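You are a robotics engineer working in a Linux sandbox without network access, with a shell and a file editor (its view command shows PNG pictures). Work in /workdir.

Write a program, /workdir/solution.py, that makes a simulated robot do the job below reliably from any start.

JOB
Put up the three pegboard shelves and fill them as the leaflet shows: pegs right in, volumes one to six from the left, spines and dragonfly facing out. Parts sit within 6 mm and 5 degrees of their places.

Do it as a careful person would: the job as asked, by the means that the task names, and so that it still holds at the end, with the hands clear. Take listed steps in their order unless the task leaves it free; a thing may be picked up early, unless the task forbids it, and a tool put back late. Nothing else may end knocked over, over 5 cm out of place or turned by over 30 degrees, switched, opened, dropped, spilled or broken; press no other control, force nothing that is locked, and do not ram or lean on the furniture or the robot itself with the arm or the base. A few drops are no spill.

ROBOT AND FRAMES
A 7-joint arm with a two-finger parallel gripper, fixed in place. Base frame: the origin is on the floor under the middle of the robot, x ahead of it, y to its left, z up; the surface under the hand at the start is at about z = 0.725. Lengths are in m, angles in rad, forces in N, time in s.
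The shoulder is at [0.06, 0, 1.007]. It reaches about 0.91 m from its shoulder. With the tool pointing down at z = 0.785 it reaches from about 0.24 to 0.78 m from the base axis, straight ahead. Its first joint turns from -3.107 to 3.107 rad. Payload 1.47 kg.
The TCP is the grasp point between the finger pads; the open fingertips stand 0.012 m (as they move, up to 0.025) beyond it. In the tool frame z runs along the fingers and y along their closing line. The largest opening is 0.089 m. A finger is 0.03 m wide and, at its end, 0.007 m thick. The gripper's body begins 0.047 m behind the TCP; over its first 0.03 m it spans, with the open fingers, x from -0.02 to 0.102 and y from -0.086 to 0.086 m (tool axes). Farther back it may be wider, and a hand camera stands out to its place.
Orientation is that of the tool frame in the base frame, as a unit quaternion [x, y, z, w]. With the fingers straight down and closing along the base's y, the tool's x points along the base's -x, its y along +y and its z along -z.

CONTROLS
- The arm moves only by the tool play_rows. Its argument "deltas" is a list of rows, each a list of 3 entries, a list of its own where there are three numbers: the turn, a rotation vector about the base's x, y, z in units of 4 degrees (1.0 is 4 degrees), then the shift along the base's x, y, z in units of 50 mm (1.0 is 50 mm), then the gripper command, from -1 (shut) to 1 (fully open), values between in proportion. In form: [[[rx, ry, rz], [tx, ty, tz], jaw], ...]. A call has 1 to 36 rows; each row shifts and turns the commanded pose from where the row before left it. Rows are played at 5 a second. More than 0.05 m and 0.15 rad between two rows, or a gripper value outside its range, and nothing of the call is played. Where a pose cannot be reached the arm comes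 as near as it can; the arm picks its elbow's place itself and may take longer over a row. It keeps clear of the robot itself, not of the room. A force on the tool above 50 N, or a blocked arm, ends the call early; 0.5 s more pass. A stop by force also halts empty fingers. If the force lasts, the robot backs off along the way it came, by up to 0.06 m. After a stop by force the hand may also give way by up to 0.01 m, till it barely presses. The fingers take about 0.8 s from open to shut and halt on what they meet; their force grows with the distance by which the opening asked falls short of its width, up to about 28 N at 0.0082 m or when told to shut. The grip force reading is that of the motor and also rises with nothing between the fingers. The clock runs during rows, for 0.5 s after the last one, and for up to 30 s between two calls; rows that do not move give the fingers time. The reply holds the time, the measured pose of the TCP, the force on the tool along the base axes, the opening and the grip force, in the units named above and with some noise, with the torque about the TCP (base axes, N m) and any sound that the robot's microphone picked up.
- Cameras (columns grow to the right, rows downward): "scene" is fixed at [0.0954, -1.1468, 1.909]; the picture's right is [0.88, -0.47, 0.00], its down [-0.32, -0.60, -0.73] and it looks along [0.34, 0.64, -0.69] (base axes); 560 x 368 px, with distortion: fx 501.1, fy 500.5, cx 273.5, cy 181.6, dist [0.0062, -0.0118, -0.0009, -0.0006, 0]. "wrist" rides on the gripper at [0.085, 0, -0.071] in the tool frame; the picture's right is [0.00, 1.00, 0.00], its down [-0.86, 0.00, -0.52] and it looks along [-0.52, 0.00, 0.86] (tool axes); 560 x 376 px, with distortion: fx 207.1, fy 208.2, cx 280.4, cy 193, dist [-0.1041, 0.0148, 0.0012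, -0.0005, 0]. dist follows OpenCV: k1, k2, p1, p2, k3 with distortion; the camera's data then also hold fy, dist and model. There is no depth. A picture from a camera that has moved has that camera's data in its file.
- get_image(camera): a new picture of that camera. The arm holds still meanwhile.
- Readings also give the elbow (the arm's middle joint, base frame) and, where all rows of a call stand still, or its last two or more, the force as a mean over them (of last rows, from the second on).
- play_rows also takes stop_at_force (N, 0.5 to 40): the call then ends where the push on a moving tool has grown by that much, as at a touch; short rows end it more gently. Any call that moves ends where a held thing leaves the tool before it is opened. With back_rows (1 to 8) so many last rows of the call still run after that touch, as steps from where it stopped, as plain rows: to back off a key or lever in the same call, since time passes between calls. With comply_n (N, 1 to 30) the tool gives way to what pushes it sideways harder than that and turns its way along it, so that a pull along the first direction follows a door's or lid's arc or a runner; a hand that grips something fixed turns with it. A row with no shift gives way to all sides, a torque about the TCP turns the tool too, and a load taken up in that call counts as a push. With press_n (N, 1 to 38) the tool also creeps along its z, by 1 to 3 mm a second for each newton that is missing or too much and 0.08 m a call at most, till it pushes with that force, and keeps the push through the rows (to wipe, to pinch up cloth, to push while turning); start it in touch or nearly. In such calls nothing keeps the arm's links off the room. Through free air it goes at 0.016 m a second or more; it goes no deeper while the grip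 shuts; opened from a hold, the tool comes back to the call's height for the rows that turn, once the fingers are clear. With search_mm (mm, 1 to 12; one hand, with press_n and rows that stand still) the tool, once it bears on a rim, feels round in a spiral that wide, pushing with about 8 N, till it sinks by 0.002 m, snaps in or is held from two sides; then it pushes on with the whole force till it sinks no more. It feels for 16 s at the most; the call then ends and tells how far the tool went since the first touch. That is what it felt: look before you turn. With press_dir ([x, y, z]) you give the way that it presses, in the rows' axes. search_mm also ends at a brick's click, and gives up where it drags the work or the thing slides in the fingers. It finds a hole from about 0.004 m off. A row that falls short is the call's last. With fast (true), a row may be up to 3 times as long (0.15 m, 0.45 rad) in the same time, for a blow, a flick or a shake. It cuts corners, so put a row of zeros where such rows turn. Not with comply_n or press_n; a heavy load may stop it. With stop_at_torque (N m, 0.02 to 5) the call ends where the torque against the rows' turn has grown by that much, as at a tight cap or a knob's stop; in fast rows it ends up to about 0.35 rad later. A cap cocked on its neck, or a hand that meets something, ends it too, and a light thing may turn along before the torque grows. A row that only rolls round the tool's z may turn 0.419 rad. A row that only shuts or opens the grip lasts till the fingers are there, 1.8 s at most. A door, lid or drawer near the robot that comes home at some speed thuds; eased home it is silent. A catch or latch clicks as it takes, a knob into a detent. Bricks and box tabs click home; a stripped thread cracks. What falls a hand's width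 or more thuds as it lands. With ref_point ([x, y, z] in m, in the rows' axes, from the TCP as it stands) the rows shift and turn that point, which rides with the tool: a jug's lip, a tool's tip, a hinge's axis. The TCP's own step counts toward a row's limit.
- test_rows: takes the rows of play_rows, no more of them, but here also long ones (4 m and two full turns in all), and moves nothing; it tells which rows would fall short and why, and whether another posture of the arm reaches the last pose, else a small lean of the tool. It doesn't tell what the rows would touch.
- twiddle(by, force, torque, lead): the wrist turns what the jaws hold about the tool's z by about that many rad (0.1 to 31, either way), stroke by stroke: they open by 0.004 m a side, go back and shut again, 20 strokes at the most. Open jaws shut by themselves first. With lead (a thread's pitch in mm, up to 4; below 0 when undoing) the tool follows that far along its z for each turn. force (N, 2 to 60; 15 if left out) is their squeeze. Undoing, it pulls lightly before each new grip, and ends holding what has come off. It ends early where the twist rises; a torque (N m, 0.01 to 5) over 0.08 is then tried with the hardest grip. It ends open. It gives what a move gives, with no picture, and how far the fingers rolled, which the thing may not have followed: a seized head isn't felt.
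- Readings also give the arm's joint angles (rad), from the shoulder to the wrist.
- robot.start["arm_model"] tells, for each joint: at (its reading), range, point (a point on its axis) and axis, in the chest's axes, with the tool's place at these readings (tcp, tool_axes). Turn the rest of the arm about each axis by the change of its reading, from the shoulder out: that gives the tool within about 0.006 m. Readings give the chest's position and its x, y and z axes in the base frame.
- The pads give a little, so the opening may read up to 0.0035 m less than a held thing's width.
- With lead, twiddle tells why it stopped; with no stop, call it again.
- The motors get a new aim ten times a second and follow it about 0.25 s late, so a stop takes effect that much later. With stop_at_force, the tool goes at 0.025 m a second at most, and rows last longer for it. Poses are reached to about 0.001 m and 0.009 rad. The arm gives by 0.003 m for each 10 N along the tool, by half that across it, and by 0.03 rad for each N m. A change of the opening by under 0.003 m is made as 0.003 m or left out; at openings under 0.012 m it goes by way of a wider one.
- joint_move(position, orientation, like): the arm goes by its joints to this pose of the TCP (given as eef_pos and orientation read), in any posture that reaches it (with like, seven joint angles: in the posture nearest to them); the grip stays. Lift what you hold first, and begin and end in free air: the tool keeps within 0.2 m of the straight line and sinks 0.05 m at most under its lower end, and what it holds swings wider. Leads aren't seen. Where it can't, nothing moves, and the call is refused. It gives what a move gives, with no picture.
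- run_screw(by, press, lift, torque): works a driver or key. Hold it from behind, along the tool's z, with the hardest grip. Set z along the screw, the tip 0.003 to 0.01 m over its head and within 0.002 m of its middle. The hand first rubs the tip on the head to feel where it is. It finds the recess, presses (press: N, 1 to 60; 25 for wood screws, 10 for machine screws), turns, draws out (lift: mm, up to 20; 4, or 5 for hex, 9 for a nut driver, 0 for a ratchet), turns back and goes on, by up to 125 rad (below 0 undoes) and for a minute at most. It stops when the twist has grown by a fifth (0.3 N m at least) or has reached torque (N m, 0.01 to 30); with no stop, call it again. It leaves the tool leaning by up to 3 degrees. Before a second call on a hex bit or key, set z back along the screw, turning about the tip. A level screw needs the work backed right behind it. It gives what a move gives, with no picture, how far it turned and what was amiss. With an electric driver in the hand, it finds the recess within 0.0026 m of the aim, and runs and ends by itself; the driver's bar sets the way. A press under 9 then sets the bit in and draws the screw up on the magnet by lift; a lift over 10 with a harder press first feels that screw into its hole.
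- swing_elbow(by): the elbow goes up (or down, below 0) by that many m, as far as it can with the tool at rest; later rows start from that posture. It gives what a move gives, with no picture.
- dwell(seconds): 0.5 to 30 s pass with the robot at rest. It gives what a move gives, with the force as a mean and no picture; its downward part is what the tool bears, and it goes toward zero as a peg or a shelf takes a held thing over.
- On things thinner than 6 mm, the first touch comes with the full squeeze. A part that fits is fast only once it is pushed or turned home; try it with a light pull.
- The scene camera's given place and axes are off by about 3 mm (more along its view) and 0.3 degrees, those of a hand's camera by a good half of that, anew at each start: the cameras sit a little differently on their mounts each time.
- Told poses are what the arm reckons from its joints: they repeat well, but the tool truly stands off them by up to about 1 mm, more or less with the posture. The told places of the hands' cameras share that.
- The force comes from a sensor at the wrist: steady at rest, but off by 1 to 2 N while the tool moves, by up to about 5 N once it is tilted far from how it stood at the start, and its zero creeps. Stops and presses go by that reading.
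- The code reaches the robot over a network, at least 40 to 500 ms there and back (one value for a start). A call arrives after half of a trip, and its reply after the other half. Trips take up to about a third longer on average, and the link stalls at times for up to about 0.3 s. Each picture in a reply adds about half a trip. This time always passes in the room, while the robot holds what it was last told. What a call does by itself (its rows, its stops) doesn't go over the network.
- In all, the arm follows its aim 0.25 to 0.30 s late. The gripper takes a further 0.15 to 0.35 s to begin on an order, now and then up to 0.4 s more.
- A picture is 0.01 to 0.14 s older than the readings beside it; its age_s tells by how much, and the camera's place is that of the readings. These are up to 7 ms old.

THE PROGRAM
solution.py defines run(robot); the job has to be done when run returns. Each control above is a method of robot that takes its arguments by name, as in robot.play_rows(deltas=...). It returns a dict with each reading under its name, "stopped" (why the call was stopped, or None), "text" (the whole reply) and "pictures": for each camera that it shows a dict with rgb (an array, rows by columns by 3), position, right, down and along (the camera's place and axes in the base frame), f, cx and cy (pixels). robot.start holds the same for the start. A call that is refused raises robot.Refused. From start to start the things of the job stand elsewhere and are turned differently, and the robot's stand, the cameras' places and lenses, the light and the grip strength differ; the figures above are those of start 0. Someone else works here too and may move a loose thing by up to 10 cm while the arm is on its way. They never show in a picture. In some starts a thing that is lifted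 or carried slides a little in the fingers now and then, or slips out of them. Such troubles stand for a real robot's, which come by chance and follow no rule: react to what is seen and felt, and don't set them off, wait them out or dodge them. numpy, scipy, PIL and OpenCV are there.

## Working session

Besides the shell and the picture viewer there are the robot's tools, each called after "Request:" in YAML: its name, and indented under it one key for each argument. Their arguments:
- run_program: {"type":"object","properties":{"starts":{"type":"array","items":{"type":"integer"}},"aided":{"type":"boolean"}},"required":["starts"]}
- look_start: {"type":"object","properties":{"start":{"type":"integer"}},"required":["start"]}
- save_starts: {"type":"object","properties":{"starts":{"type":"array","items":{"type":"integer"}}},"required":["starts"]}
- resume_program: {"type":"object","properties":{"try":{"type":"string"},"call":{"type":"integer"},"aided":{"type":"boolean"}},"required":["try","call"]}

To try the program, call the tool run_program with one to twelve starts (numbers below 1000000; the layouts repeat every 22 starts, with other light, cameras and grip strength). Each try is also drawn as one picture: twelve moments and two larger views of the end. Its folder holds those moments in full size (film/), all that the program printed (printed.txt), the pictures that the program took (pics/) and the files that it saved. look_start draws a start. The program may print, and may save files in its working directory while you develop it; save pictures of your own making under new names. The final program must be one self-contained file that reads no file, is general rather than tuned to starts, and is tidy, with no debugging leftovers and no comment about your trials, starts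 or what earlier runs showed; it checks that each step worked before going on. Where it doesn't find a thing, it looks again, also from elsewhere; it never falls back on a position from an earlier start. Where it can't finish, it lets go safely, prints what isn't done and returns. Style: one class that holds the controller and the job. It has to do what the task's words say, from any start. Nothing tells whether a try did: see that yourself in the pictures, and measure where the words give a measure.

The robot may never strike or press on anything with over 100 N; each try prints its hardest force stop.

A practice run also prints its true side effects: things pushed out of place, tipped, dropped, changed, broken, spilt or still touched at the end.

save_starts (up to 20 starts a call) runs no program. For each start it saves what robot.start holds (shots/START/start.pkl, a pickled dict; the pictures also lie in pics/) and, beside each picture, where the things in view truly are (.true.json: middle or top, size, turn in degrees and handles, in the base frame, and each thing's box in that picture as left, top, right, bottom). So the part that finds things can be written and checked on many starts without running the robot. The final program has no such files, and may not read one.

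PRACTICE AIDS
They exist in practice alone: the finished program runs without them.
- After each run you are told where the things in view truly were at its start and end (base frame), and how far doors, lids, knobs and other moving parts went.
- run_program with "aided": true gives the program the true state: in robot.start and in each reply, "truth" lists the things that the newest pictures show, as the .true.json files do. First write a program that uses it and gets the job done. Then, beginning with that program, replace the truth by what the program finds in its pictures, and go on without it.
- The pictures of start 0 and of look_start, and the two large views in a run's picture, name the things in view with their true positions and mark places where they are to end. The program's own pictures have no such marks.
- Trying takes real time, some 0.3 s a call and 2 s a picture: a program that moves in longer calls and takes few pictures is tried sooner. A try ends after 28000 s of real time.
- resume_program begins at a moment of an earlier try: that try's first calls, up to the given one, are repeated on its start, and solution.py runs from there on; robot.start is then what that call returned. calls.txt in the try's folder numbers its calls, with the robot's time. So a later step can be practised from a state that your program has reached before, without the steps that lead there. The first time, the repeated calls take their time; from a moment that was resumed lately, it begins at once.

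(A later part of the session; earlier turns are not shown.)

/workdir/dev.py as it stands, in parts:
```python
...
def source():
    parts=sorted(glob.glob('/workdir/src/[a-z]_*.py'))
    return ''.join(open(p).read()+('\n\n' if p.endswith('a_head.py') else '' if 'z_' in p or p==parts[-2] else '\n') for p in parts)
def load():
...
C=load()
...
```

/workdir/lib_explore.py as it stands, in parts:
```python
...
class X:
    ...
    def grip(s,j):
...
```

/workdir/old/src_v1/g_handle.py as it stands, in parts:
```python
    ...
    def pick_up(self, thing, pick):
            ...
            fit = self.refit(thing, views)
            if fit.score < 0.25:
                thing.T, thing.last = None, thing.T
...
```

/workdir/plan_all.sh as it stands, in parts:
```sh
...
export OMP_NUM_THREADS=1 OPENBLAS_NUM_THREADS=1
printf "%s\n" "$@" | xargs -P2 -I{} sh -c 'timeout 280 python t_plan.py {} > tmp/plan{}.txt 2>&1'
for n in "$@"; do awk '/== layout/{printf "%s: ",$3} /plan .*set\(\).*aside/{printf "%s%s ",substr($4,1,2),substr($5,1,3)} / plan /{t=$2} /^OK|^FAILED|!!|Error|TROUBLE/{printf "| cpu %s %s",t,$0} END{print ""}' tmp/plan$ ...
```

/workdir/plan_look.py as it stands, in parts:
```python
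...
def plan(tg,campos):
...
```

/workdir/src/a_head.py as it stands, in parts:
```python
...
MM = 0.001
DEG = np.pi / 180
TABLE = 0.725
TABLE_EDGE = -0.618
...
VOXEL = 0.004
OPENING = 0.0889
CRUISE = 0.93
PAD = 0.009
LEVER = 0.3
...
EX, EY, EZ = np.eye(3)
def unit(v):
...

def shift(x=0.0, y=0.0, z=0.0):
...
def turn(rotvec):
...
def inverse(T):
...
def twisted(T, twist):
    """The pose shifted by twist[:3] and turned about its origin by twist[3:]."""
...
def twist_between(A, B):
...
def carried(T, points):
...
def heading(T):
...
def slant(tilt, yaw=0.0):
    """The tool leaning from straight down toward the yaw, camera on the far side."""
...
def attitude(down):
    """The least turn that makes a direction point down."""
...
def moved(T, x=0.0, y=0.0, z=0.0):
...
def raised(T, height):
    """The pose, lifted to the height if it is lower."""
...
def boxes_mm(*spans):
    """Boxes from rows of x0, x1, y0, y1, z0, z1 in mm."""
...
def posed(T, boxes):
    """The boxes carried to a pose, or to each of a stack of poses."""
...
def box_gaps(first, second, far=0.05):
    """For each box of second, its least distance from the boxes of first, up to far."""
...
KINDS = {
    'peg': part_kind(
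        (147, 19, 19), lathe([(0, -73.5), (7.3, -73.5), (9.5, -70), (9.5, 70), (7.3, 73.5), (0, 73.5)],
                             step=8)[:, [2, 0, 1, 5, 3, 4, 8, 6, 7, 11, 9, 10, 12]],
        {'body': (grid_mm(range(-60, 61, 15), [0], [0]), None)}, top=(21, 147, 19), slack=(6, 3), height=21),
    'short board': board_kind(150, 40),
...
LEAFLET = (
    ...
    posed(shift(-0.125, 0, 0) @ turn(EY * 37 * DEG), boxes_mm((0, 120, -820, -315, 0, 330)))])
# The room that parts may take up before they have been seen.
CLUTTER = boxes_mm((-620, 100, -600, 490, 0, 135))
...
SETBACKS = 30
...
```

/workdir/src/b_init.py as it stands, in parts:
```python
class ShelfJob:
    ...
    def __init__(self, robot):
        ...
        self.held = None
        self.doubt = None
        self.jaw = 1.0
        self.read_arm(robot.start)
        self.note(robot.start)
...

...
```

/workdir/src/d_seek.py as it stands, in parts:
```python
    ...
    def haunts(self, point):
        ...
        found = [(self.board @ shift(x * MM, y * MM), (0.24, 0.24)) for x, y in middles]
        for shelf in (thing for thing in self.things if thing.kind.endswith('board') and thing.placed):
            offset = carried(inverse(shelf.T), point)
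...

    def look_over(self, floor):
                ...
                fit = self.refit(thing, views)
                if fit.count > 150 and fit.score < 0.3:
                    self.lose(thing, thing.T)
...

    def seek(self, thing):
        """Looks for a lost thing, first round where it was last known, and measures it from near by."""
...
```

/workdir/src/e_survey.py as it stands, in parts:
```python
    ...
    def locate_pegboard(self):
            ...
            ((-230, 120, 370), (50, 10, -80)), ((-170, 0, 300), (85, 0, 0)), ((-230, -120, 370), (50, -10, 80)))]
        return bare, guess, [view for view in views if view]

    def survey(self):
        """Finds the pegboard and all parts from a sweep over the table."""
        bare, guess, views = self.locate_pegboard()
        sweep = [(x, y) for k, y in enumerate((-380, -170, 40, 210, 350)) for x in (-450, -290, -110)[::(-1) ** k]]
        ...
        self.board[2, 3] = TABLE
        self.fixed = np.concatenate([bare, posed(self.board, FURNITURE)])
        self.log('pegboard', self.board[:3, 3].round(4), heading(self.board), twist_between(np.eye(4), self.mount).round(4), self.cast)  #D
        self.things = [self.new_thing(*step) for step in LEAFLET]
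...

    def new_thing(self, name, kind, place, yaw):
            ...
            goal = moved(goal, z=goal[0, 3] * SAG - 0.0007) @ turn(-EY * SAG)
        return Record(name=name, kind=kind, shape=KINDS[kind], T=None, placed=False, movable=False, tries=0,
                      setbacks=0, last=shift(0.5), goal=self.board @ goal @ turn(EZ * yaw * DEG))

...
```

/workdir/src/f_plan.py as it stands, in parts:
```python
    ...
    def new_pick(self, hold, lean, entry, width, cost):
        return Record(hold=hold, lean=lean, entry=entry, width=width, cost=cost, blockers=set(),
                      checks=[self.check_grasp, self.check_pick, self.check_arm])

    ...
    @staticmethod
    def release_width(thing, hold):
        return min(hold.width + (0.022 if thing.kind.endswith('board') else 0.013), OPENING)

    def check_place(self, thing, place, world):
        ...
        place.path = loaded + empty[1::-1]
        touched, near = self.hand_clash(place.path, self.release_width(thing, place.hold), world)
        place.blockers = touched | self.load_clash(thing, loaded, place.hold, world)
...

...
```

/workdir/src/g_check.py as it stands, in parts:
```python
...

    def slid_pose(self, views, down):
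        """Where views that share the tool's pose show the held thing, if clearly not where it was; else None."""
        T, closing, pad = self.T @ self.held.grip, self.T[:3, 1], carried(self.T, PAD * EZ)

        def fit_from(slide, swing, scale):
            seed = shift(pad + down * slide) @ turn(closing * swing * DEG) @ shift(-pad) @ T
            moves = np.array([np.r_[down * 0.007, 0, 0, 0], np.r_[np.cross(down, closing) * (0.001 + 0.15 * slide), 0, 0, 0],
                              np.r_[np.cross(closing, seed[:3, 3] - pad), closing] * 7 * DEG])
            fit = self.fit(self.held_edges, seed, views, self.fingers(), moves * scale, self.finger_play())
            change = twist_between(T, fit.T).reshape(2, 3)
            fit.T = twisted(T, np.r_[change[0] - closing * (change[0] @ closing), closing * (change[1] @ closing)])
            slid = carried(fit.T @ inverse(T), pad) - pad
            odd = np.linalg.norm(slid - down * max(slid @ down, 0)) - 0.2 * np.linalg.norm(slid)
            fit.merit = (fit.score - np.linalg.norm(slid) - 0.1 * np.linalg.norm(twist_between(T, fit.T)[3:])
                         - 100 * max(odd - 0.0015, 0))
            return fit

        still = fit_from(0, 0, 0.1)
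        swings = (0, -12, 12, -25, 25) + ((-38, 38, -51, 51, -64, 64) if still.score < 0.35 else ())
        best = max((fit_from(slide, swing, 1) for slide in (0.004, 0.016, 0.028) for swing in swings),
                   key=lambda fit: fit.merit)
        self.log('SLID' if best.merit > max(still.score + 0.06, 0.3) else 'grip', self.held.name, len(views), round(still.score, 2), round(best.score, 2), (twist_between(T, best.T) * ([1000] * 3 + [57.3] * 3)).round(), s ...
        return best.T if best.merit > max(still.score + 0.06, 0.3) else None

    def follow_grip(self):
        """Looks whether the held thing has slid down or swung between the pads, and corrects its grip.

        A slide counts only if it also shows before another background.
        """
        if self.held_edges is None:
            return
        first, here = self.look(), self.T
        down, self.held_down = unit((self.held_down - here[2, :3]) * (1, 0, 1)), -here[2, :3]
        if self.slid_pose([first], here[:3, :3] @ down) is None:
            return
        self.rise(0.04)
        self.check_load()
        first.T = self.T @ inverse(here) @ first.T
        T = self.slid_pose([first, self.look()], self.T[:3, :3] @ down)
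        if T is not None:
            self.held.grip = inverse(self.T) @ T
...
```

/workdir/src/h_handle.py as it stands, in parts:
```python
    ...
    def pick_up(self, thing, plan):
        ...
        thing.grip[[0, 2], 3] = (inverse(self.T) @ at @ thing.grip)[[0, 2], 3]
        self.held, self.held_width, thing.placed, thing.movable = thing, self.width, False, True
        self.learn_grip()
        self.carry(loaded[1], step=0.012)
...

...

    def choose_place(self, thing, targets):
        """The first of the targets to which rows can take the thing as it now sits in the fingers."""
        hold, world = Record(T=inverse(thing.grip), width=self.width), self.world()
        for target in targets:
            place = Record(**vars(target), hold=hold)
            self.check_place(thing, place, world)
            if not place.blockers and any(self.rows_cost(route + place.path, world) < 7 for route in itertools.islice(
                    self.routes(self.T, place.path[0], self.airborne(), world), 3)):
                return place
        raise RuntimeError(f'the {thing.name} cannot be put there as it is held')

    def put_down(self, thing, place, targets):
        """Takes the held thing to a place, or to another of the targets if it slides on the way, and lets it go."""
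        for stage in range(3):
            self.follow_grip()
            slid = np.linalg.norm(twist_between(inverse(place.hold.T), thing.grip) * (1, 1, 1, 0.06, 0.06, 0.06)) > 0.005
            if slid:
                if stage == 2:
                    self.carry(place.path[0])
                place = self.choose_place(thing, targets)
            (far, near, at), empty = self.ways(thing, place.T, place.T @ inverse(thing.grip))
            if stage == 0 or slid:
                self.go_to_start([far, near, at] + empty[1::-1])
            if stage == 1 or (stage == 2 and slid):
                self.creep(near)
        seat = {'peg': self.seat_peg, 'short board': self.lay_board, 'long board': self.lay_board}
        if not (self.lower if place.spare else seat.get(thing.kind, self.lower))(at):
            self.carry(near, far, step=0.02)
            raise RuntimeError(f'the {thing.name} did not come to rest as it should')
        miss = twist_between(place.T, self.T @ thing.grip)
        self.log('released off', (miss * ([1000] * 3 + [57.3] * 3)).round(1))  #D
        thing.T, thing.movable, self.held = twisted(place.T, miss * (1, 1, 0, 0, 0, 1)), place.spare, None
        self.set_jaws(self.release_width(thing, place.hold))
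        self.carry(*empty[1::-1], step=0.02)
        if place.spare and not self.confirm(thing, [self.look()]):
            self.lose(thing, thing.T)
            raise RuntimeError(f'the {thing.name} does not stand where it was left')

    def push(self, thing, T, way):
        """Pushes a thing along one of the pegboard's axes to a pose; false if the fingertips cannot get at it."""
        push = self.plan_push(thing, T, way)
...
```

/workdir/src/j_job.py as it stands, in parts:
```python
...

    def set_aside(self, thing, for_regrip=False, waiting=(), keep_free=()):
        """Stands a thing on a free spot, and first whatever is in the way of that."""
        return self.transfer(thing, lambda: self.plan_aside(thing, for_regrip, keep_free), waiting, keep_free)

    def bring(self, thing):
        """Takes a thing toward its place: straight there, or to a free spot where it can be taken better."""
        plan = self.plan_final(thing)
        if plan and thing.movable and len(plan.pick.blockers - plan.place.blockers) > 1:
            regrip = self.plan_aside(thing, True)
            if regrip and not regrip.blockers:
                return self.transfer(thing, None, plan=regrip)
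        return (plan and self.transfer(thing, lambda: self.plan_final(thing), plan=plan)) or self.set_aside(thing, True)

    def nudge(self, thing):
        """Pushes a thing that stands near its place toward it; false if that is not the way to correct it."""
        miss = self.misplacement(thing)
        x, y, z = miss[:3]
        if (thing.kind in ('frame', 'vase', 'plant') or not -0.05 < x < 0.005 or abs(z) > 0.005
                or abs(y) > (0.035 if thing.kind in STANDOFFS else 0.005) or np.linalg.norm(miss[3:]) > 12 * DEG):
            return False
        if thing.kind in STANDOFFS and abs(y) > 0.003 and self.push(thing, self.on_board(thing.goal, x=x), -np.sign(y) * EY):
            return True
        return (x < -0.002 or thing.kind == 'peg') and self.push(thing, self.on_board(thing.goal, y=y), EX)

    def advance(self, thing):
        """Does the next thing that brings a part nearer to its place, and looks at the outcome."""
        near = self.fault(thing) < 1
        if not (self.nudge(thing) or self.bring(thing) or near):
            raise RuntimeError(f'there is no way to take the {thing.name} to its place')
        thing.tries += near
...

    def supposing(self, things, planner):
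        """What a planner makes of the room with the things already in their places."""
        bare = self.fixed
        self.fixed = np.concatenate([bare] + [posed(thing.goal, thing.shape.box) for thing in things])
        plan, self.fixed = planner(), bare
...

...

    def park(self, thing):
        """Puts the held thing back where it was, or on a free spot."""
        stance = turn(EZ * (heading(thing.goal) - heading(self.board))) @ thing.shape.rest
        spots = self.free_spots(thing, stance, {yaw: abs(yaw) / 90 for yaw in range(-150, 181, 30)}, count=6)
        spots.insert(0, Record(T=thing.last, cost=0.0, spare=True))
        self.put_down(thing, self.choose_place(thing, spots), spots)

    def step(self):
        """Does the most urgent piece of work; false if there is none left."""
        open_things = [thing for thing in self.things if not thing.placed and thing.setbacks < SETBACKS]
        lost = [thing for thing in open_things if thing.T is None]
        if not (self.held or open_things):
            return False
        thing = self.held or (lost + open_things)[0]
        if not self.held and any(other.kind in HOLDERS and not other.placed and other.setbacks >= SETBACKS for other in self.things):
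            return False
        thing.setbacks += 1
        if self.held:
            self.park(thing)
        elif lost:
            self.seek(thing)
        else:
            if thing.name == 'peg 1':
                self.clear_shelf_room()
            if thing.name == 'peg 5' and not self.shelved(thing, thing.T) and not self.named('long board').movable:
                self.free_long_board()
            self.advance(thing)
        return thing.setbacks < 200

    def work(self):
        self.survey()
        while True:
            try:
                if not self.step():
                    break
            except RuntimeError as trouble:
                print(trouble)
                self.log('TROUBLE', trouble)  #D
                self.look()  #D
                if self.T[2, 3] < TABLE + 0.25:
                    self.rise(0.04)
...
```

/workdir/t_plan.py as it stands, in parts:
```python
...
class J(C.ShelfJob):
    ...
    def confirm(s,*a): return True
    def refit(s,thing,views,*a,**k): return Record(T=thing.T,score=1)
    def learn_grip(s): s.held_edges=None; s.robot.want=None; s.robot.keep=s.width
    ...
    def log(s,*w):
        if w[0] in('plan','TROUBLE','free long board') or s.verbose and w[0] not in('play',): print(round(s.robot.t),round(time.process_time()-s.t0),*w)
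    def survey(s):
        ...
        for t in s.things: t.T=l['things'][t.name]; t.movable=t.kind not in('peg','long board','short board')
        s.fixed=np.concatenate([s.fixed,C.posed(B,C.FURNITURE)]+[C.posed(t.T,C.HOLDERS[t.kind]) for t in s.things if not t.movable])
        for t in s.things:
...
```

```bash
cd /workdir && cat > src/f_slide.py <<'E'
    # ------------------------------------------------ slabs that lie on a face

    def shelves(self):
        return [thing for thing in self.things if thing.kind.endswith('board') and thing.placed]

    def floor_under(self, point):
        """The top of the shelf over which a point lies, or else of the table."""
        for shelf in self.shelves():
            offset = carried(inverse(shelf.T), point)
            if offset[2] > 0 and (np.abs(offset) < shelf.shape.half + 0.01)[:2].all():
                return shelf.T @ shift(z=0.008)
        return self.board

    @staticmethod
    def upper_face(thing):
        """The direction in a slab's frame that points up as it lies on a face; None if it does not."""
        up = np.eye(3)[thing.shape.half.argmin()]
        rise = thing.T[2, :3] @ up
        return up * np.sign(rise) if thing.kind in SLABS and abs(rise) > 0.85 else None

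    def berths(self, thing, floor):
        """Where a lying slab could be taken up: with a rim over the front edge of its floor, or against a kerb."""
        half, up, found = thing.shape.half, self.upper_face(thing), []
        edges = ([shift(TABLE_EDGE, y) for y in np.arange(-0.56, 0.42, 0.06)] if floor is self.board
                 else [shift(-0.0525, carried(inverse(floor), thing.T[:3, 3])[1])])
        for ahead in np.vstack([np.eye(3), -np.eye(3)]):
            length, frame = half @ np.abs(ahead), np.eye(4)
            if ahead @ up or length > 0.07:
                continue
            frame[:3, :3] = ahead, np.cross(up, ahead), up
            fee = sum(fee / 3 for fee, stances in STOPOVERS.get(thing.kind, {}).items() for down in stances if down @ ahead > 0)
            poses = [floor @ edge @ shift(max(length - 0.036, 0.016), 0, half.min()) @ frame for edge in edges]
            found += [Record(T=T, cost=fee, planner=self.plan_aside) for T in poses
                      if 0.3 < np.linalg.norm(T[:2, 3]) or floor is not self.board]
            if floor is self.board:
                found += [Record(T=floor @ kerb @ shift(-length - 0.007, 0, half.min() - 0.008) @ frame, cost=fee + 5,
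                                 planner=self.plan_tip) for kerb in KERBS]
        return found

    def plan_leg(self, thing, motion, world):
        """A path on which two fingertips, pressed on a lying slab, move it along its floor by a motion."""
        options, up = [Record(blockers={None}, cost=0.0)], self.upper_face(thing)
        way = twist_between(thing.T, motion @ thing.T)
        bearing = np.arctan2(*(thing.T[:2, 3] + way[:2] / 2)[::-1]) - way[5] / 2
        for out, (tilt, roll) in itertools.product((0, 0.03), ((0, 0), (20, 0), (0, 180), (20, 180), (40, 0), (55, 0))):
            at = slant(tilt * DEG, bearing) @ turn(EZ * roll * DEG)
            face = shift(thing.T[:3, 3]) @ attitude(-thing.T[:3, :3] @ up).T
            point = carried(face, thing.shape.half.min() * EZ - out * self.board[:3, 0])
            at[:3, 3] = point - at[:3, :3] @ (-0.0155 * np.sign(tilt) * np.cos(roll * DEG), 0, 0.021)
            path = [moved(at @ shift(z=-0.13), z=0.02), moved(at, z=0.02), at, motion @ at]
            path += [motion @ T for T in path[1::-1]]
            touched, near = self.hand_clash(path, DRAG_OPENING, world)
            options.append(Record(path=path, blockers=touched, cost=0.3 * near + tilt / 40 + 60 * out, motion=motion))
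            if None not in touched:
                self.check_arm(thing, options[-1], world)
                if self.price(options[-1]) < 2:
                    break
        return min(options, key=self.price)

    def plan_drag(self, thing):
        """The first leg of the best route, straight or with one bend, on which a lying slab gets to a berth."""
        floor, world = self.floor_under(thing.T[:3, 3]), self.world(thing)
        local = inverse(floor) @ thing.T
        level = floor @ shift(*local[:2, 3], thing.shape.half.min()) @ attitude(-local[:3, :3] @ self.upper_face(thing))
        level[:3, :3] = level[:3, :3] @ local[:3, :3]
        need = self.leeway(posed(np.array([thing.T, level]), thing.shape.box), world, 0.004)
        bends = [twisted(level, self.random.normal(0, spread, 6) * (1, 1, 0, 0, 0, 6))
                 for spread in np.geomspace(0.025, 0.25, 70 * (floor is self.board))]
        bends = [Record(T=T) for T in bends if carried(inverse(floor), T[:3, 3])[0] > TABLE_EDGE + 0.07]

        def span(A, B):
            return np.linalg.norm(twist_between(A, B).reshape(2, 3), axis=1) @ (10, 1.5)

        def met(A, B):
            return self.judge(posed(self.swept([A, B]), thing.shape.box), world, need)[0]

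        routes = [(span(level, bend.T) + span(bend.T, berth.T) + berth.cost + (bend is not berth), bend, berth)
                  for berth in self.berths(thing, floor) for bend in [berth] + bends]
        best, least = None, 60
        for cost, bend, berth in sorted(routes, key=lambda route: route[0]):
            if not hasattr(bend, 'met') and cost < least:
                bend.met = met(thing.T, bend.T @ inverse(level) @ thing.T)
            if cost > least or None in bend.met or getattr(berth, 'fee', 0) > least:
                continue
            route = Record(cost=cost, blockers=bend.met | met(bend.T, berth.T))
            if self.price(route) < least and not hasattr(berth, 'fee'):
                onward = self.imagining(thing, berth.T, berth.planner)
                berth.fee = onward.cost / 2 if onward else np.inf
            if self.price(route) + getattr(berth, 'fee', 0) < least and not hasattr(bend, 'leg'):
                way = twist_between(level, bend.T)
                length = max(np.linalg.norm(way[:3]), 0.2 * abs(way[5]))
                share = 1 if length < 0.09 else min(0.25 / length, 1 - 0.03 / length * (bend is berth))
                bend.leg = self.plan_leg(thing, twisted(level, way * share) @ inverse(level), world)
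            if hasattr(bend, 'leg') and self.price(route, bend.leg) + getattr(berth, 'fee', 0) < least:
                least = self.price(route, bend.leg) + berth.fee
                best = Record(**vars(bend.leg) | {'blockers': route.blockers | bend.leg.blockers},
                              room=posed(self.swept([level, bend.T, berth.T], 0.03), thing.shape.box))
                self.log('route', round(least, 1), carried(inverse(floor), np.array([level[:3, 3], bend.T[:3, 3], berth.T[:3, 3]]))[:, :2].round(3).tolist(), berth.planner.__name__, best.blockers)  #D
        return best

    def plan_tip(self, thing):
        """The path on which the shut fingertips tip up a slab that lies against a kerb; None if there is none."""
        world, half, options = self.world(thing), thing.shape.half, []
        for kerb, out in itertools.product(KERBS, (0, 0.01)):
            x, y, z = carried(inverse(self.board @ kerb), thing.T[:3, 3])
            kerb = self.board @ kerb @ shift(y=y)
            axes = kerb[:3, :3].T @ thing.T[:3, :3]
            length = 2 * half[np.abs(axes[0]).argmax()]
            if np.abs(axes[0]).max() < 0.98 or abs(x + length / 2 + 0.01) > 0.013 or abs(y) > 0.025 or z > half.min() - 0.005:
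                continue
            flat, poses, arc = shift(-length / 2, 0, half.min() - 0.008), [], []
            flat[:3, :3] = axes.round()
            for angle in np.linspace(0, 89.3, 7) * DEG:
                frame = kerb @ turn(EY * angle)
                at = turn(kerb[:3, 1] * (0.45 * angle - 30 * DEG)) @ slant(0, heading(self.board) + np.pi)
                tip = at[:3, :3] @ (0, 0.007 * np.sign(at[:3, 1] @ kerb[:3, 0]), 0.025)
                at[:3, 3] = carried(frame, np.array([-length, 0, 0.006])) - out * self.board[:3, 0] - tip
                poses.append(frame @ flat)
                arc.append(Record(T=at, way=frame[:3, 0]))
            behind = moved(arc[0].T, kerb[:3, 0] * (x + length / 2 - 0.01))
            path = [moved(behind, z=0.14), moved(behind, z=0.03), behind] + [step.T for step in arc] + [moved(at, z=0.05)]
            touched, near = self.hand_clash(path, 0.0, world)
            touched |= self.judge(posed(shift(z=0.003) @ np.array(poses), thing.shape.box), world, -0.001)[0]
            options.append(Record(path=path, arc=arc, T=poses[-1], blockers=touched, cost=0.3 * near + 100 * out))
            if None not in touched:
                self.check_arm(thing, options[-1], world)
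        return min((option for option in options if None not in option.blockers), key=self.price, default=None)
E
python - <<'E'
def sub(f,a,b,n=1):
    s=open('src/'+f).read(); assert s.count(a)>=1,(f,a); assert n!=1 or s.count(a)==1,(f,a,s.count(a)); open('src/'+f,'w').write(s.replace(a,b))
sub('a_head.py','OPENING = 0.0889\n','OPENING = 0.0889\nDRAG_OPENING = 0.046\n')
sub('a_head.py','''# The room that parts may take''','''TABLE_TOP = boxes_mm((TABLE_EDGE / MM - 2, 400, -1500, 800, -125, 0))
# The room that parts may take''')
sub('e_survey.py','''        self.fixed = np.concatenate([bare, posed(self.board, FURNITURE)])
''','''        self.fixed = np.concatenate([posed(self.board, TABLE_TOP), OWN_BASE, posed(self.board, FURNITURE)])
''')
sub('e_survey.py','''        bare = self.fixed
        self.fixed = np.concatenate([bare, posed(guess,''','''        self.fixed = np.concatenate([self.fixed, posed(guess,''')
sub('e_survey.py','return bare, guess, [view','return guess, [view')
sub('e_survey.py','bare, guess, views = self','guess, views = self')
sub('e_survey.py','movable=False, tries=0,\n                      setbacks=0,','movable=False, unsure=False,\n                      tries=0, setbacks=0,')
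# finder
sub('d_seek.py',"        for shelf in (thing for thing in self.things if thing.kind.endswith('board') and thing.placed):","        for shelf in self.shelves():")
sub('d_seek.py','fit.score < 0.3:','fit.score < 0.25:')
s=open('src/d_seek.py').read(); a=s.index('    def seek(')
s=s[:a]+'''    def close_views(self, thing, T):
        self.set_jaws(OPENING)
        return self.views_of(T[:3, 3], 0.19 + 0.4 * thing.shape.half.max(), CLOSE_SIDES)

    def seek(self, thing):
        """Looks for a lost thing, first round where it was last known, and measures it from near by."""
        best = Record(merit=0.0)
        self.log('SEEK', thing.name, thing.last[:3, 3].round(3))  #D
        for count, (floor, extent) in enumerate(self.haunts(thing.last[:3, 3])):
            views = self.look_over(floor)
            for fit in self.sightings(thing, views, floor, extent)[:2] if views else ():
                if best.merit < 0.45 and fit.merit > max(0.24, best.merit - 0.05):
                    self.log('sighted', fit.T[:3, 3].round(3), round(fit.merit, 2), round(fit.score, 2))  #D
                    fit = self.polished(thing, fit.T, views + self.close_views(thing, fit.T), floor)
                    best = max(best, fit, key=lambda fit: fit.merit)
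            if best.merit > max(0.45 - 0.015 * count, 0.33):
                break
        if best.merit < 0.25:
            thing.setbacks += SETBACKS // 2
            raise RuntimeError(f'the {thing.name} was not found')
        thing.T, thing.movable, thing.unsure = best.T, True, True
        thing.placed = thing.kind != 'peg' and self.fault(thing) < 0.7
        self.log('FOUND', thing.name, best.T[:3, 3].round(3), 'up', best.T[2, :3].round(2), round(best.merit, 2), np.round(best.parts, 2), self.truly(best.T, thing))  #D
        self.checkpoint('sought ' + thing.name)  #D

    def remeasure(self, thing):
        """Measures anew, in all its freedoms, a thing that may not lie quite as it is thought to."""
        views, floor, thing.last = self.close_views(thing, thing.T), self.floor_under(thing.T[:3, 3]), thing.T
        seeds = thing.T, self.refit(thing, views, 0.022, 14 * DEG).T
        best = max((self.polished(thing, T, views, floor) for T in seeds), key=lambda fit: fit.merit)
        self.log('REMEASURE', thing.name, (twist_between(thing.T, best.T) * ([1000] * 3 + [57.3] * 3)).round(), 'up', best.T[2, :3].round(2), round(best.merit, 2), self.truly(best.T, thing))  #D
        if best.merit < 0.4:
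            self.lose(thing, thing.T)
            raise RuntimeError(f'the {thing.name} is not where it was left')
        thing.T = best.T
'''
open('src/d_seek.py','w').write(s)

# tracker
s=open('src/g_check.py').read(); a=s.index('    def slid_pose(')
s=s[:a]+'''    def slid_pose(self, views, down):
        """Where views that share the tool's pose show the held thing, if clearly not where it was; else None.

        Its weight can only make it slide down and swing toward hanging.
        """
        T, pad = self.T @ self.held.grip, carried(self.T, PAD * EZ)
        arm = T[:3, 3] - pad
        closing = self.T[:3, 1] * (1 if np.cross(arm, down) @ self.T[:3, 1] > 0 else -1)
        hanging = np.arctan2(np.cross(arm, down) @ closing, arm @ down)

        def fit_from(slide, swing, scale):
            seed = shift(pad + down * slide) @ turn(closing * swing * DEG) @ shift(-pad) @ T
            moves = np.array([np.r_[down * 0.007, 0, 0, 0], np.r_[np.cross(down, closing) * (0.001 + 0.15 * slide), 0, 0, 0],
                              np.r_[np.cross(closing, seed[:3, 3] - pad), closing] * 7 * DEG])
            fit = self.fit(self.held_edges, seed, views, self.fingers(), moves * scale, self.finger_play())
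            change = twist_between(T, fit.T).reshape(2, 3)
            swung = change[1] @ closing
            fit.T = twisted(T, np.r_[change[0] - closing * (change[0] @ closing), closing * swung])
            slid = carried(fit.T @ inverse(T), pad) - pad
            odd = np.linalg.norm(slid - down * max(slid @ down, 0)) - 0.2 * np.linalg.norm(slid)
            fit.merit = (fit.score - np.linalg.norm(slid) - 0.1 * abs(swung) - 100 * max(odd - 0.0015, 0)
                         - max(-swung - 0.1, 0) * min(np.linalg.norm(np.cross(arm, down)) / 0.01, 1))
            return fit

        still = fit_from(0, 0, 0.1)
        far = still.score < 0.35
        swings = [swing for swing in (0, -12, 12, -25, 25, 38, 51, 64)[:5 + 3 * far] if swing * DEG < max(hanging, 0.2) + 0.3]
        best = max((fit_from(slide, swing, 1) for slide in (0.004, 0.016, 0.028, 0.04, 0.052)[:3 + 2 * far]
                    for swing in swings), key=lambda fit: fit.merit)
        self.log('SLID' if best.merit > max(still.score + 0.06, 0.3) else 'grip', self.held.name, len(views), round(still.score, 2), round(best.score, 2), (twist_between(T, best.T) * ([1000] * 3 + [57.3] * 3)).round(), self.truly(T, self.held))  #D
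        return best.T if best.merit > max(still.score + 0.06, 0.3) else None

    def follow_grip(self):
        """Looks whether the held thing has slid down or swung between the pads, and corrects its grip.

        A slide counts only if it also shows before another background.
        """
        if self.held_edges is None:
            return
        first, here = self.look(), self.T
        down, self.held_down = unit((self.held_down - here[2, :3]) * (1, 0, 1)), -here[2, :3]
        if self.slid_pose([first], here[:3, :3] @ down) is None:
            return
        self.rise(0.04)
        self.check_load()
        first.T, second = self.T @ inverse(here) @ first.T, self.look()
        newest, both = (self.slid_pose(views, self.T[:3, :3] @ down) for views in ([second], [first, second]))
        if newest is not None:
            agreed = both is not None and np.linalg.norm(twist_between(newest, both) * (1, 1, 1, 0.06, 0.06, 0.06)) < 0.008
            self.held.grip = inverse(self.T) @ (both if agreed else newest)
        self.creep(here)
'''
open('src/g_check.py','w').write(s)

s=open('src/h_handle.py').read()
s=s.replace('''        self.held, self.held_width, thing.placed, thing.movable = thing, self.width, False, True
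''','''        self.held, self.held_width, thing.pinched, thing.placed, thing.movable = thing, self.width, self.width, False, True
''')
a=s.index('    def choose_place('); b=s.index('    def push(')
s=s[:a]+'''    def choose_place(self, thing, targets):
        """The first of the targets to which rows can take the thing as it now sits in the fingers, or None."""
        hold, world = Record(T=inverse(thing.grip), width=self.width), self.world()
        for target in self.suiting(hold, targets)[:40]:
            place = Record(**vars(target), hold=hold)
            self.check_place(thing, place, world)
            if not place.blockers and any(self.rows_cost(route + place.path, world) < 7 for route in itertools.islice(
                    self.routes(self.T, place.path[0], self.airborne(), world), 3)):
                return place
        return None

    def approach(self, thing, place, targets):
        """Takes the held thing to just before a place, or before another of the targets if it slides on the way."""
        for stage in range(3 - place.spare):
            self.follow_grip()
            slid = np.linalg.norm(twist_between(inverse(place.hold.T), thing.grip) * (1, 1, 1, 0.06, 0.06, 0.06)) > 0.005
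            if slid:
                if stage == 2:
                    self.carry(place.path[0])
                place = self.choose_place(thing, targets)
            if place is None or not place.spare and abs(self.width - thing.pinched) > 0.006:
                raise RuntimeError(f'the {thing.name} cannot be put there as it is held')
            loaded, empty = self.ways(thing, place.T, place.T @ inverse(thing.grip))
            if stage == 0 or slid:
                self.go_to_start(loaded + empty[1::-1])
            if not place.spare and (stage == 1 or stage == 2 and slid):
                self.creep(loaded[1])
        return place, loaded, empty

    def put_down(self, thing, place, targets):
        """Takes the held thing to one of the targets and lets it go there."""
        place, (far, near, at), empty = self.approach(thing, place, targets)
        seat = {'peg': self.seat_peg, 'short board': self.lay_board, 'long board': self.lay_board}
        if place.spare:
            if not (self.feel(near, 13, 0.005) or self.lower(at) or self.stopped):
                self.feel(moved(at, z=-0.04), 5, 0.002)
        elif not seat.get(thing.kind, self.lower)(at):
            self.carry(near, far, step=0.02)
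            raise RuntimeError(f'the {thing.name} did not come to rest as it should')
        miss = twist_between(place.T, self.T @ thing.grip)
        self.log('released off', (miss * ([1000] * 3 + [57.3] * 3)).round(1))  #D
        thing.T, thing.movable, self.held = twisted(place.T, miss * (1, 1, 0, 0, 0, 1)), place.spare, None
        self.set_jaws(self.release_width(thing, Record(width=max(place.hold.width, self.width))))
        self.carry(moved(empty[1], z=max(miss[2], 0)), empty[0], step=0.02)
        if place.spare and (thing.unsure or abs(miss[2]) > 0.005 or not self.confirm(thing, [self.look()])):
            self.remeasure(thing)
            thing.unsure = thing.T[2, 2] < 0.99

    def let_go(self, thing):
        """Lowers the load where it is until it rests on something, and opens the fingers."""
        self.feel(moved(self.T, z=TABLE - self.T[2, 3]), 8, 0.005)
        self.held = None
        self.lose(thing, self.T @ thing.grip)
        self.set_jaws(self.width + 0.02)
        self.move(self.T @ shift(z=-0.06), step=0.01)

    def drag(self, thing, plan):
        """Presses two fingertips on a lying slab and takes it along."""
        _, near, start, end = plan.path[:4]
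        self.set_jaws(DRAG_OPENING)
        self.go_to_start(plan.path, thing)
        self.creep(near)
        self.arrive(near)
        if self.feel(moved(start, z=-0.008), 5, 0.002):
            self.glide([moved(end, (self.T - start)[:3, 3])], 0.008, press_n=7, press_dir=[0, 0, -1])
            thing.T = twisted(plan.motion @ thing.T, twist_between(end, self.T) * (1, 1, 0, 0, 0, 0))
        self.carry(moved(self.T, z=0.02), step=0.008)
        self.carry(moved(self.T @ shift(z=-0.13)))
        self.remeasure(thing)

    def tip_up(self, thing, plan):
        """Pushes a lying slab against a kerb and lifts its free end round that, until it stands."""
        arc = plan.arc
        self.set_jaws(0)
        self.go_to_start(plan.path, thing)
        self.creep(plan.path[1])
        self.creep(plan.path[2])
        self.arrive(plan.path[2])
        if self.feel(moved(arc[0].T, arc[0].way * 0.008), 6, 0.002):
            offset = arc[0].way * ((self.T - arc[0].T)[:3, 3] @ arc[0].way)
            for before, after in zip(arc, arc[1:]):
                deeper = ((self.T - before.T)[:3, 3] - offset) @ before.way
                self.glide([moved(after.T, offset + after.way * deeper)], 0.007, press_n=8,
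                           press_dir=unit(before.way + after.way).tolist())
                self.log('tip', round(deeper * 1000, 1), (offset * 1000).round(1), self.force)  #D
            thing.T = moved(plan.T, offset)
        self.carry(moved(self.T, z=0.01), step=0.001)
        self.carry(raised(moved(self.T, z=0.03), plan.path[0][2, 3]))
        self.remeasure(thing)

'''+s[b:]
open('src/h_handle.py','w').write(s)

s=open('src/j_job.py').read()
a=s.index('    def set_aside('); b=s.index('    def bring(')
s=s[:a]+'''    def set_aside(self, thing, for_regrip=False, waiting=(), keep_free=()):
        """Stands a thing on a free spot, and first whatever is in the way of that."""
        for _ in range(8):
            if self.transfer(thing, lambda: self.plan_aside(thing, for_regrip, keep_free), waiting, keep_free):
                return True
            if self.upper_face(thing) is None or not self.work_loose(thing, waiting, keep_free):
                break
        return False

    def work_loose(self, thing, waiting, keep_free):
        """Tips up a lying slab that cannot be pinched, or drags it toward a berth; false if neither can be done."""
        stuck = set(waiting)
        for _ in range(6):
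            self.stuck = stuck
            tip = self.plan_tip(thing)
            plan, self.stuck = tip or self.plan_drag(thing), set()
            self.log('loose', thing.name, bool(tip), plan and (plan.blockers, round(plan.cost, 1)))  #D
            if plan is None:
                break
            if not plan.blockers:
                self.checkpoint('loose ' + thing.name)  #D
                self.planned, thing.unsure = plan.q, True
                (self.tip_up if tip else self.drag)(thing, plan)
                return True
            stuck |= self.clear_way([plan], (*waiting, thing.name), (*keep_free, plan.room))
        return False

'''+s[b:]
s=s.replace('''            raise RuntimeError(f'there is no way to take''','''            self.doubt, thing.setbacks = thing.T[:3, 3], thing.setbacks + 5
            raise RuntimeError(f'there is no way to take''')
a=s.index('    def park(')
s=s[:a]+'''    def park(self, thing):
        """Puts the held thing on a free spot near by, in whatever stance it can; a peg goes back where it was."""
        T = self.T @ thing.grip
        hanging = self.free_spots(thing, attitude(-T[2, :3]), dict.fromkeys(range(0, 360, 45), 0), count=4)
        for spots in ([Record(T=thing.last, cost=0.0, spare=True)] * (thing.kind == 'peg'),
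                      *(spots for _, spots in self.spare_targets(thing)), hanging):
            spots.sort(key=lambda spot: spot.cost + 5 * np.linalg.norm((spot.T - T)[:2, 3]))
            place = self.choose_place(thing, spots)
            if place:
                return self.put_down(thing, place, spots)
        raise RuntimeError(f'there is no free spot for the {thing.name}')

    def review(self):
        """Looks at each shelf once more; whatever is no longer in its place has to be done again."""
        self.set_jaws(OPENING)
        for shelf in self.shelves():
            load = [thing for thing in self.things if thing.kind not in HOLDERS and thing.placed
                    and np.allclose(self.floor_under(thing.T[:3, 3]), shelf.T @ shift(z=0.008))]
            views = self.views_of(shelf.T[:3, 3] + 0.06 * EZ, 0.25, ((-25, 25), (25, 25)), heading(self.board))
            for thing in load if views else ():
                fit = self.refit(thing, views)
                if fit.count > 100 and fit.score < 0.25:
                    self.lose(thing, thing.T)
                elif np.linalg.norm((fit.T - thing.T)[:3, 3]) > 0.002 or self.fault(thing) > 0.8:
                    self.inspect(thing)

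    def step(self):
        """Does the most urgent piece of work; false if there is none left."""
        open_things = [thing for thing in self.things if not thing.placed and thing.setbacks < SETBACKS]
        given_up = any(thing.kind in HOLDERS and not thing.placed and thing.setbacks >= SETBACKS for thing in self.things)
        lost = [thing for thing in open_things if thing.T is None]
        if self.held:
            self.parkings += 1
            (self.park if self.parkings < 5 else self.let_go)(self.held)
            return True
        doubt, self.doubt, self.parkings = self.doubt, None, 0
        if given_up or not open_things:
            return False
        thing = (lost + open_things)[0]
        thing.setbacks += 1
        if lost:
            self.seek(thing)
        elif doubt is not None:
            self.look_over(self.haunts(doubt)[0][0])
        else:
            for later in itertools.takewhile(lambda other: other is not thing, self.things[::-1]):
                later.movable |= later.kind not in HOLDERS
            if thing.name == 'peg 1':
                self.clear_shelf_room()
            if thing.name == 'peg 5' and not self.shelved(thing, thing.T) and not self.named('long board').movable:
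                self.free_long_board()
            self.advance(thing)
        return True

    def attempt(self, action):
        """Runs an action. After a setback it says what happened, gets the hand into free air and gives true."""
        try:
            return action()
        except (RuntimeError, self.robot.Refused) as trouble:
            print(trouble)
            self.log('TROUBLE', trouble)  #D
            if self.T[2, 3] < TABLE + 0.25:
                self.rise(0.04)
            return True

    def work(self):
        """Does the job, looks it over, mends what needs it, and withdraws the hand."""
        for _ in range(3):
            if self.board is None:
                self.attempt(self.survey)
        for _ in range(3):
            while self.attempt(self.step):
                pass
            self.attempt(self.review)
            if all(thing.placed for thing in self.things):
                break
        self.attempt(lambda: self.go_to_start([shift(0.4, 0, 1.16) @ slant(30 * DEG)]))
        undone = [name for name, *_ in LEAFLET if not (self.things and self.named(name).placed)]
        print('Not done: ' + ', '.join(undone) if undone else 'All parts are in their places.')
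'''
open('src/j_job.py','w').write(s)
sub('b_init.py','        self.doubt = None\n','        self.doubt = None\n        self.parkings = 0\n')
sub('f_slide.py',"options.append(Record(path=path, arc=arc, T=poses[-1], blockers=touched, cost=0.3 * near + 100 * out))","options.append(Record(path=path, arc=arc, T=poses[-1], room=posed(np.array(poses), thing.shape.box),\n                                  blockers=touched, cost=0.3 * near + 100 * out))")
sub('f_plan.py','''    def release_width(thing, hold):
        return min(hold.width +''','''    def release_width(thing, width):
        return min(width +''')
sub('f_plan.py','self.release_width(thing, place.hold)','self.release_width(thing, place.hold.width)')
sub('h_handle.py','self.release_width(thing, Record(width=max(place.hold.width, self.width)))','self.release_width(thing, max(place.hold.width, self.width))')
s=open('t_plan.py').read()
s=s.replace("s.fixed=np.concatenate([s.fixed,C.posed(B,C.FURNITURE)]","s.fixed=np.concatenate([C.posed(B,C.TABLE_TOP),C.OWN_BASE,C.posed(B,C.FURNITURE)]")
s=s.replace("return Record(T=thing.T,score=1)","return Record(T=thing.T,score=1,count=200)\n    def remeasure(s,thing): pass")
s=s.replace("in('plan','TROUBLE','free long board')","in('plan','TROUBLE','free long board','loose','route')")
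open('t_plan.py','w').write(s)
E
time ./plan_all.sh 6 9
```

```text
6: vo4 vo6 vo1 va | cpu 15 !!jointmove vase| cpu 15 !!jointmove vase| cpu 15 !!jointmove vase| cpu 15 !!jointmove vasepl vo3 loboa fr vo5 leboo | cpu 63 OK 1115 601
9: vo3 vo5 vo4 loboa pl vo1 leboo vo2 fr 
real	1m7.514s
user	2m7.215s
sys	0m1.227s
```

```bash
cd /workdir && tail -5 tmp/plan9.txt | cut -c1-200; grep -n -B3 -A2 jointmove tmp/plan6.txt | head -12 | cut -c1-200
```

```text
    undone = [name for name, *_ in LEAFLET if not (self.things and self.named(name).placed)]
                                                                   ~~~~~~~~~~^^^^^^
  File "/workdir/tmp/core.py", line 2343, in named
    return next(thing for thing in self.things if thing.name == name)
StopIteration
5-54 12 plan vase ({'volume 1'}, 24.3, [0.286, -0.7], 'aside', [0.0, 0.0, 0.0], 'straight', [0.0, 0.0, 1.0], 0.016, [-9.0, 0.0, 41.0], [0.97, 0.0, -0.26])
6-54 13 plan volume 1 (set(), 3.5, [0.526, -0.49], 'aside', [0.0, 0.0, 0.0], 'straight', [0.0, 0.0, 1.0], 0.016, [-0.0, 0.0, 51.0], [0.0, -0.0, -1.0])
7-82 15 plan vase (set(), 14.1, [0.286, -0.7], 'aside', [0.0, 0.0, 0.0], 'straight', [0.0, 0.0, 1.0], 0.016, [-9.0, 0.0, 41.0], [0.97, 0.0, -0.26])
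8:!!jointmove vase
9:!!jointmove vase
10:!!jointmove vase
11:!!jointmove vase
12-121 17 plan peg 1 ({'plant'}, 14.4, [0.778, 0.23], '', [0.0, 0.0, 0.0], 'straight', [0.0, 0.0, 1.0], 0.016, [-17.0, 0.0, 13.0], [0.74, 0.0, -0.67])
13-121 17 plan plant (set(), 5.3, [0.586, 0.29], 'aside', [0.0, 0.0, 0.0], 'straight', [0.0, 0.0, 1.0], 0.016, [-0.0, 0.0, 5.0], [0.0, 0.0, -1.0])
```

```bash
cd /workdir && python - <<'E'
s=open('src/j_job.py').read()
s=s.replace('''        undone = [name for name, *_ in LEAFLET if not (self.things and self.named(name).placed)]
''','''        done = [thing.name for thing in self.things if thing.placed]
        undone = [name for name, *_ in LEAFLET if name not in done]
''')
open('src/j_job.py','w').write(s)
E
cat > t_fall.py <<'E'
"""mock recovery from the poses in which things were found after drops; 'N' = case, 'N:x,y,yaw' = that book flat at mm/deg"""
from t_plan import *
import copy
S=pickle.load(open('tmp/seeks.pkl','rb')); P=pickle.load(open('tmp/polished.pkl','rb'))
class K(J):
    def remeasure(s,th):
        up=s.upper_face(th)
        if up is None: return
        floor=s.floor_under(th.T[:3,3]); L=C.shift(*th.T[:2,3],floor[2,3]+th.shape.half.min())@C.attitude(-th.T[:3,:3]@up); L[:3,:3]=L[:3,:3]@th.T[:3,:3]
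        if C.box_gaps(C.posed(L,th.shape.box),s.world(th).boxes[1:]).min()>-0.002: th.T=L
    def log(s,*w):
        if w[0]=='plan': print(' ',round(time.process_time()-s.t0),w[1],*(w[2] or ['None']))
        elif w[0] in('TROUBLE','loose','route'): print(' ',round(time.process_time()-s.t0),*w)
def case(a):
    n=int(a.split(':')[0]); c=S[n]; st=copy.deepcopy(c['state'])
    r=Mock(pickle.load(open(f"shots/{int(c['run'].split('start')[1])%22}/start.pkl",'rb'))); j=K(r)
    for k in ('T','q','board','fixed','things'): setattr(j,k,st[k])
    j.fixed[0]=C.posed(j.board,C.TABLE_TOP)[0]
    r.bind(j); j.t0=time.process_time()
    for t in j.things: t.shape=C.KINDS[t.kind]; t.unsure=False; t.setbacks=0
    th=j.named(c['name']); th.T=P.get(n); th.movable=True
    if ':' in a:
        v=list(map(float,a.split(':')[1].split(','))); x,y,yaw=v[:3]
        down=C.STANCES[th.kind][int(v[3])] if len(v)>3 else C.EY
        A=C.attitude(down); z=-j.foot(th,A)[2]+(v[4]/1000 if len(v)>4 else 0)
        th.T=j.board@C.shift(x/1000,y/1000,z)@C.turn(C.EZ*yaw*C.DEG)@A
    return j,th
if __name__=='__main__':
  for a in sys.argv[1:]:
    j,th=case(a); print('==',a,th.name,(C.carried(C.inverse(j.board),th.T[:3,3])*1000).round(),th.T[2,:3].round(2))
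    try:
        for k in range(7):
            if not th.placed: j.advance(th)
        print('OK' if th.placed else 'FAILED',round(j.robot.t),round(time.process_time()-j.t0))
    except RuntimeError as e: print('FAILED',e,round(time.process_time()-j.t0))
E
cat > t_fall.sh <<'E'
#!/bin/bash
export OMP_NUM_THREADS=1 OPENBLAS_NUM_THREADS=1
printf "%s\n" "$@" | xargs -P2 -I{} sh -c 'timeout 270 python -u t_fall.py {} > tmp/fall{}.txt 2>&1'
for n in "$@"; do sed -E 's/-?0\.0\b/0/g; s/\.0\b//g; s/, / /g; s/set\(\)/-/; s/straight //; s/volume /v/g; s/0\./\./g' tmp/fall$n.txt | cut -c1-150 | head -${L:-14}; done
E
chmod +x t_fall.sh; time ./t_fall.sh 24 25 27 52 43 40 53 48
```

```text
== 24 v2 [-195.  -35.   24.] [-.04  .98  .18]
  1 v2 - 7.9 [.345 -.361] aside [-30 0 0] [0 0 1] .029 [0 0 73] [.75 .15 -.64]
  2 v2 - 2.9 [.761 .085]  [0 0 0] [0 0 1] .016 [-40 0 34] [.31 -.39 -.87]
OK 67 3
== 25 v3 [-198.   78.   3.] [-.   -.98  .22]
  1 v3 - 4.6 [.375 -.511] aside [30 0 0] [0 0 1] .033 [0 0 65] [.73 .08 -.68]
  2 v3 - 2 [.761 .062]  [0 0 0] [0 0 1] .016 [-40 0 34] [.26 -.43 -.87]
OK 63 3
== 27 v6 [-323.  136.   29.] [ .   -.97 -.26]
  2 v6 - 14.8 [.345 -.451] aside [-10 0 0] [-1 0 0] .021 [-25 0 -65] [.28 .86 -.42]
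  4 v6 - 4.7 [.761 -.008]  [0 0 0] [0 0 1] .016 [-43 0 34] [.16 .69 -.71]
OK 64 5
== 52 v3 [-192.   75.   23.] [-.19 -.98  .  ]
  1 v3 - 19 [.374 -.541] aside [0 0 40] [-1 0 0] .031 [-59 0 -25] [.63 -.04 -.78]
  11 v3 - 15.9 [.404 -.361] aside [0 0 0] [0 0 1] .016 [-35 0 2] [-.13 .22 -.97]
!!jointmove v3
!!jointmove v3
  12 v3 - 6.4 [.727 .061]  [0 0 0] [0 0 1] .016 [-37 0 34] [.21 -.22 -.95]
OK 117 14
== 43 v6 [-79. 167.  45.] [-1. -. -.]
  1 v6 - 14.9 [.494 -.411] aside [0 0 0] drawn out [-1 0 0] .016 [-4 0 -50] [.87 .02 -.5]
  8 v6 - 1.4 [.434 -.441] aside [0 0 0] [0 0 1] .016 [-16 0 4] [-.19 .18 -.97]
!!jointmove v6
!!jointmove v6
!!jointmove v6
  9 v6 - 7.1 [.72 -.059]  [0 0 0] [0 0 1] .016 [-40 0 34] [.32 -.38 -.87]
OK 103 10
== 40 frame [-248.  -49.   25.] [ .96  .09 -.26]
  1 frame - 9.9 [.406 -.49] aside [0 0 0] [0 0 1] .016 [9 0 2] [.51 -.06 -.86]
  2 frame - 1.8 [.777 .22]  [0 0 0] [0 0 1] .016 [-5 0 2] [-.64 -.45 -.62]
OK 68 3
== 53 frame [-101.  198.   34.] [ .  1. -.]
  1 frame None
FAILED there is no way to take the frame to its place 1
== 48 frame [-568. -533.   11.] [-1. -.  .]
  4 frame - 3 [.375 -.511] aside [0 0 0] [0 0 1] .016 [-21 0 5] [.44 .23 -.87]
  5 frame - 1.3 [.777 .319]  [0 0 0] [0 0 1] .016 [-5 0 2] [.41 -.67 -.62]
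OK 57 6
real	0m28.508s
user	0m48.943s
sys	0m0.659s
```

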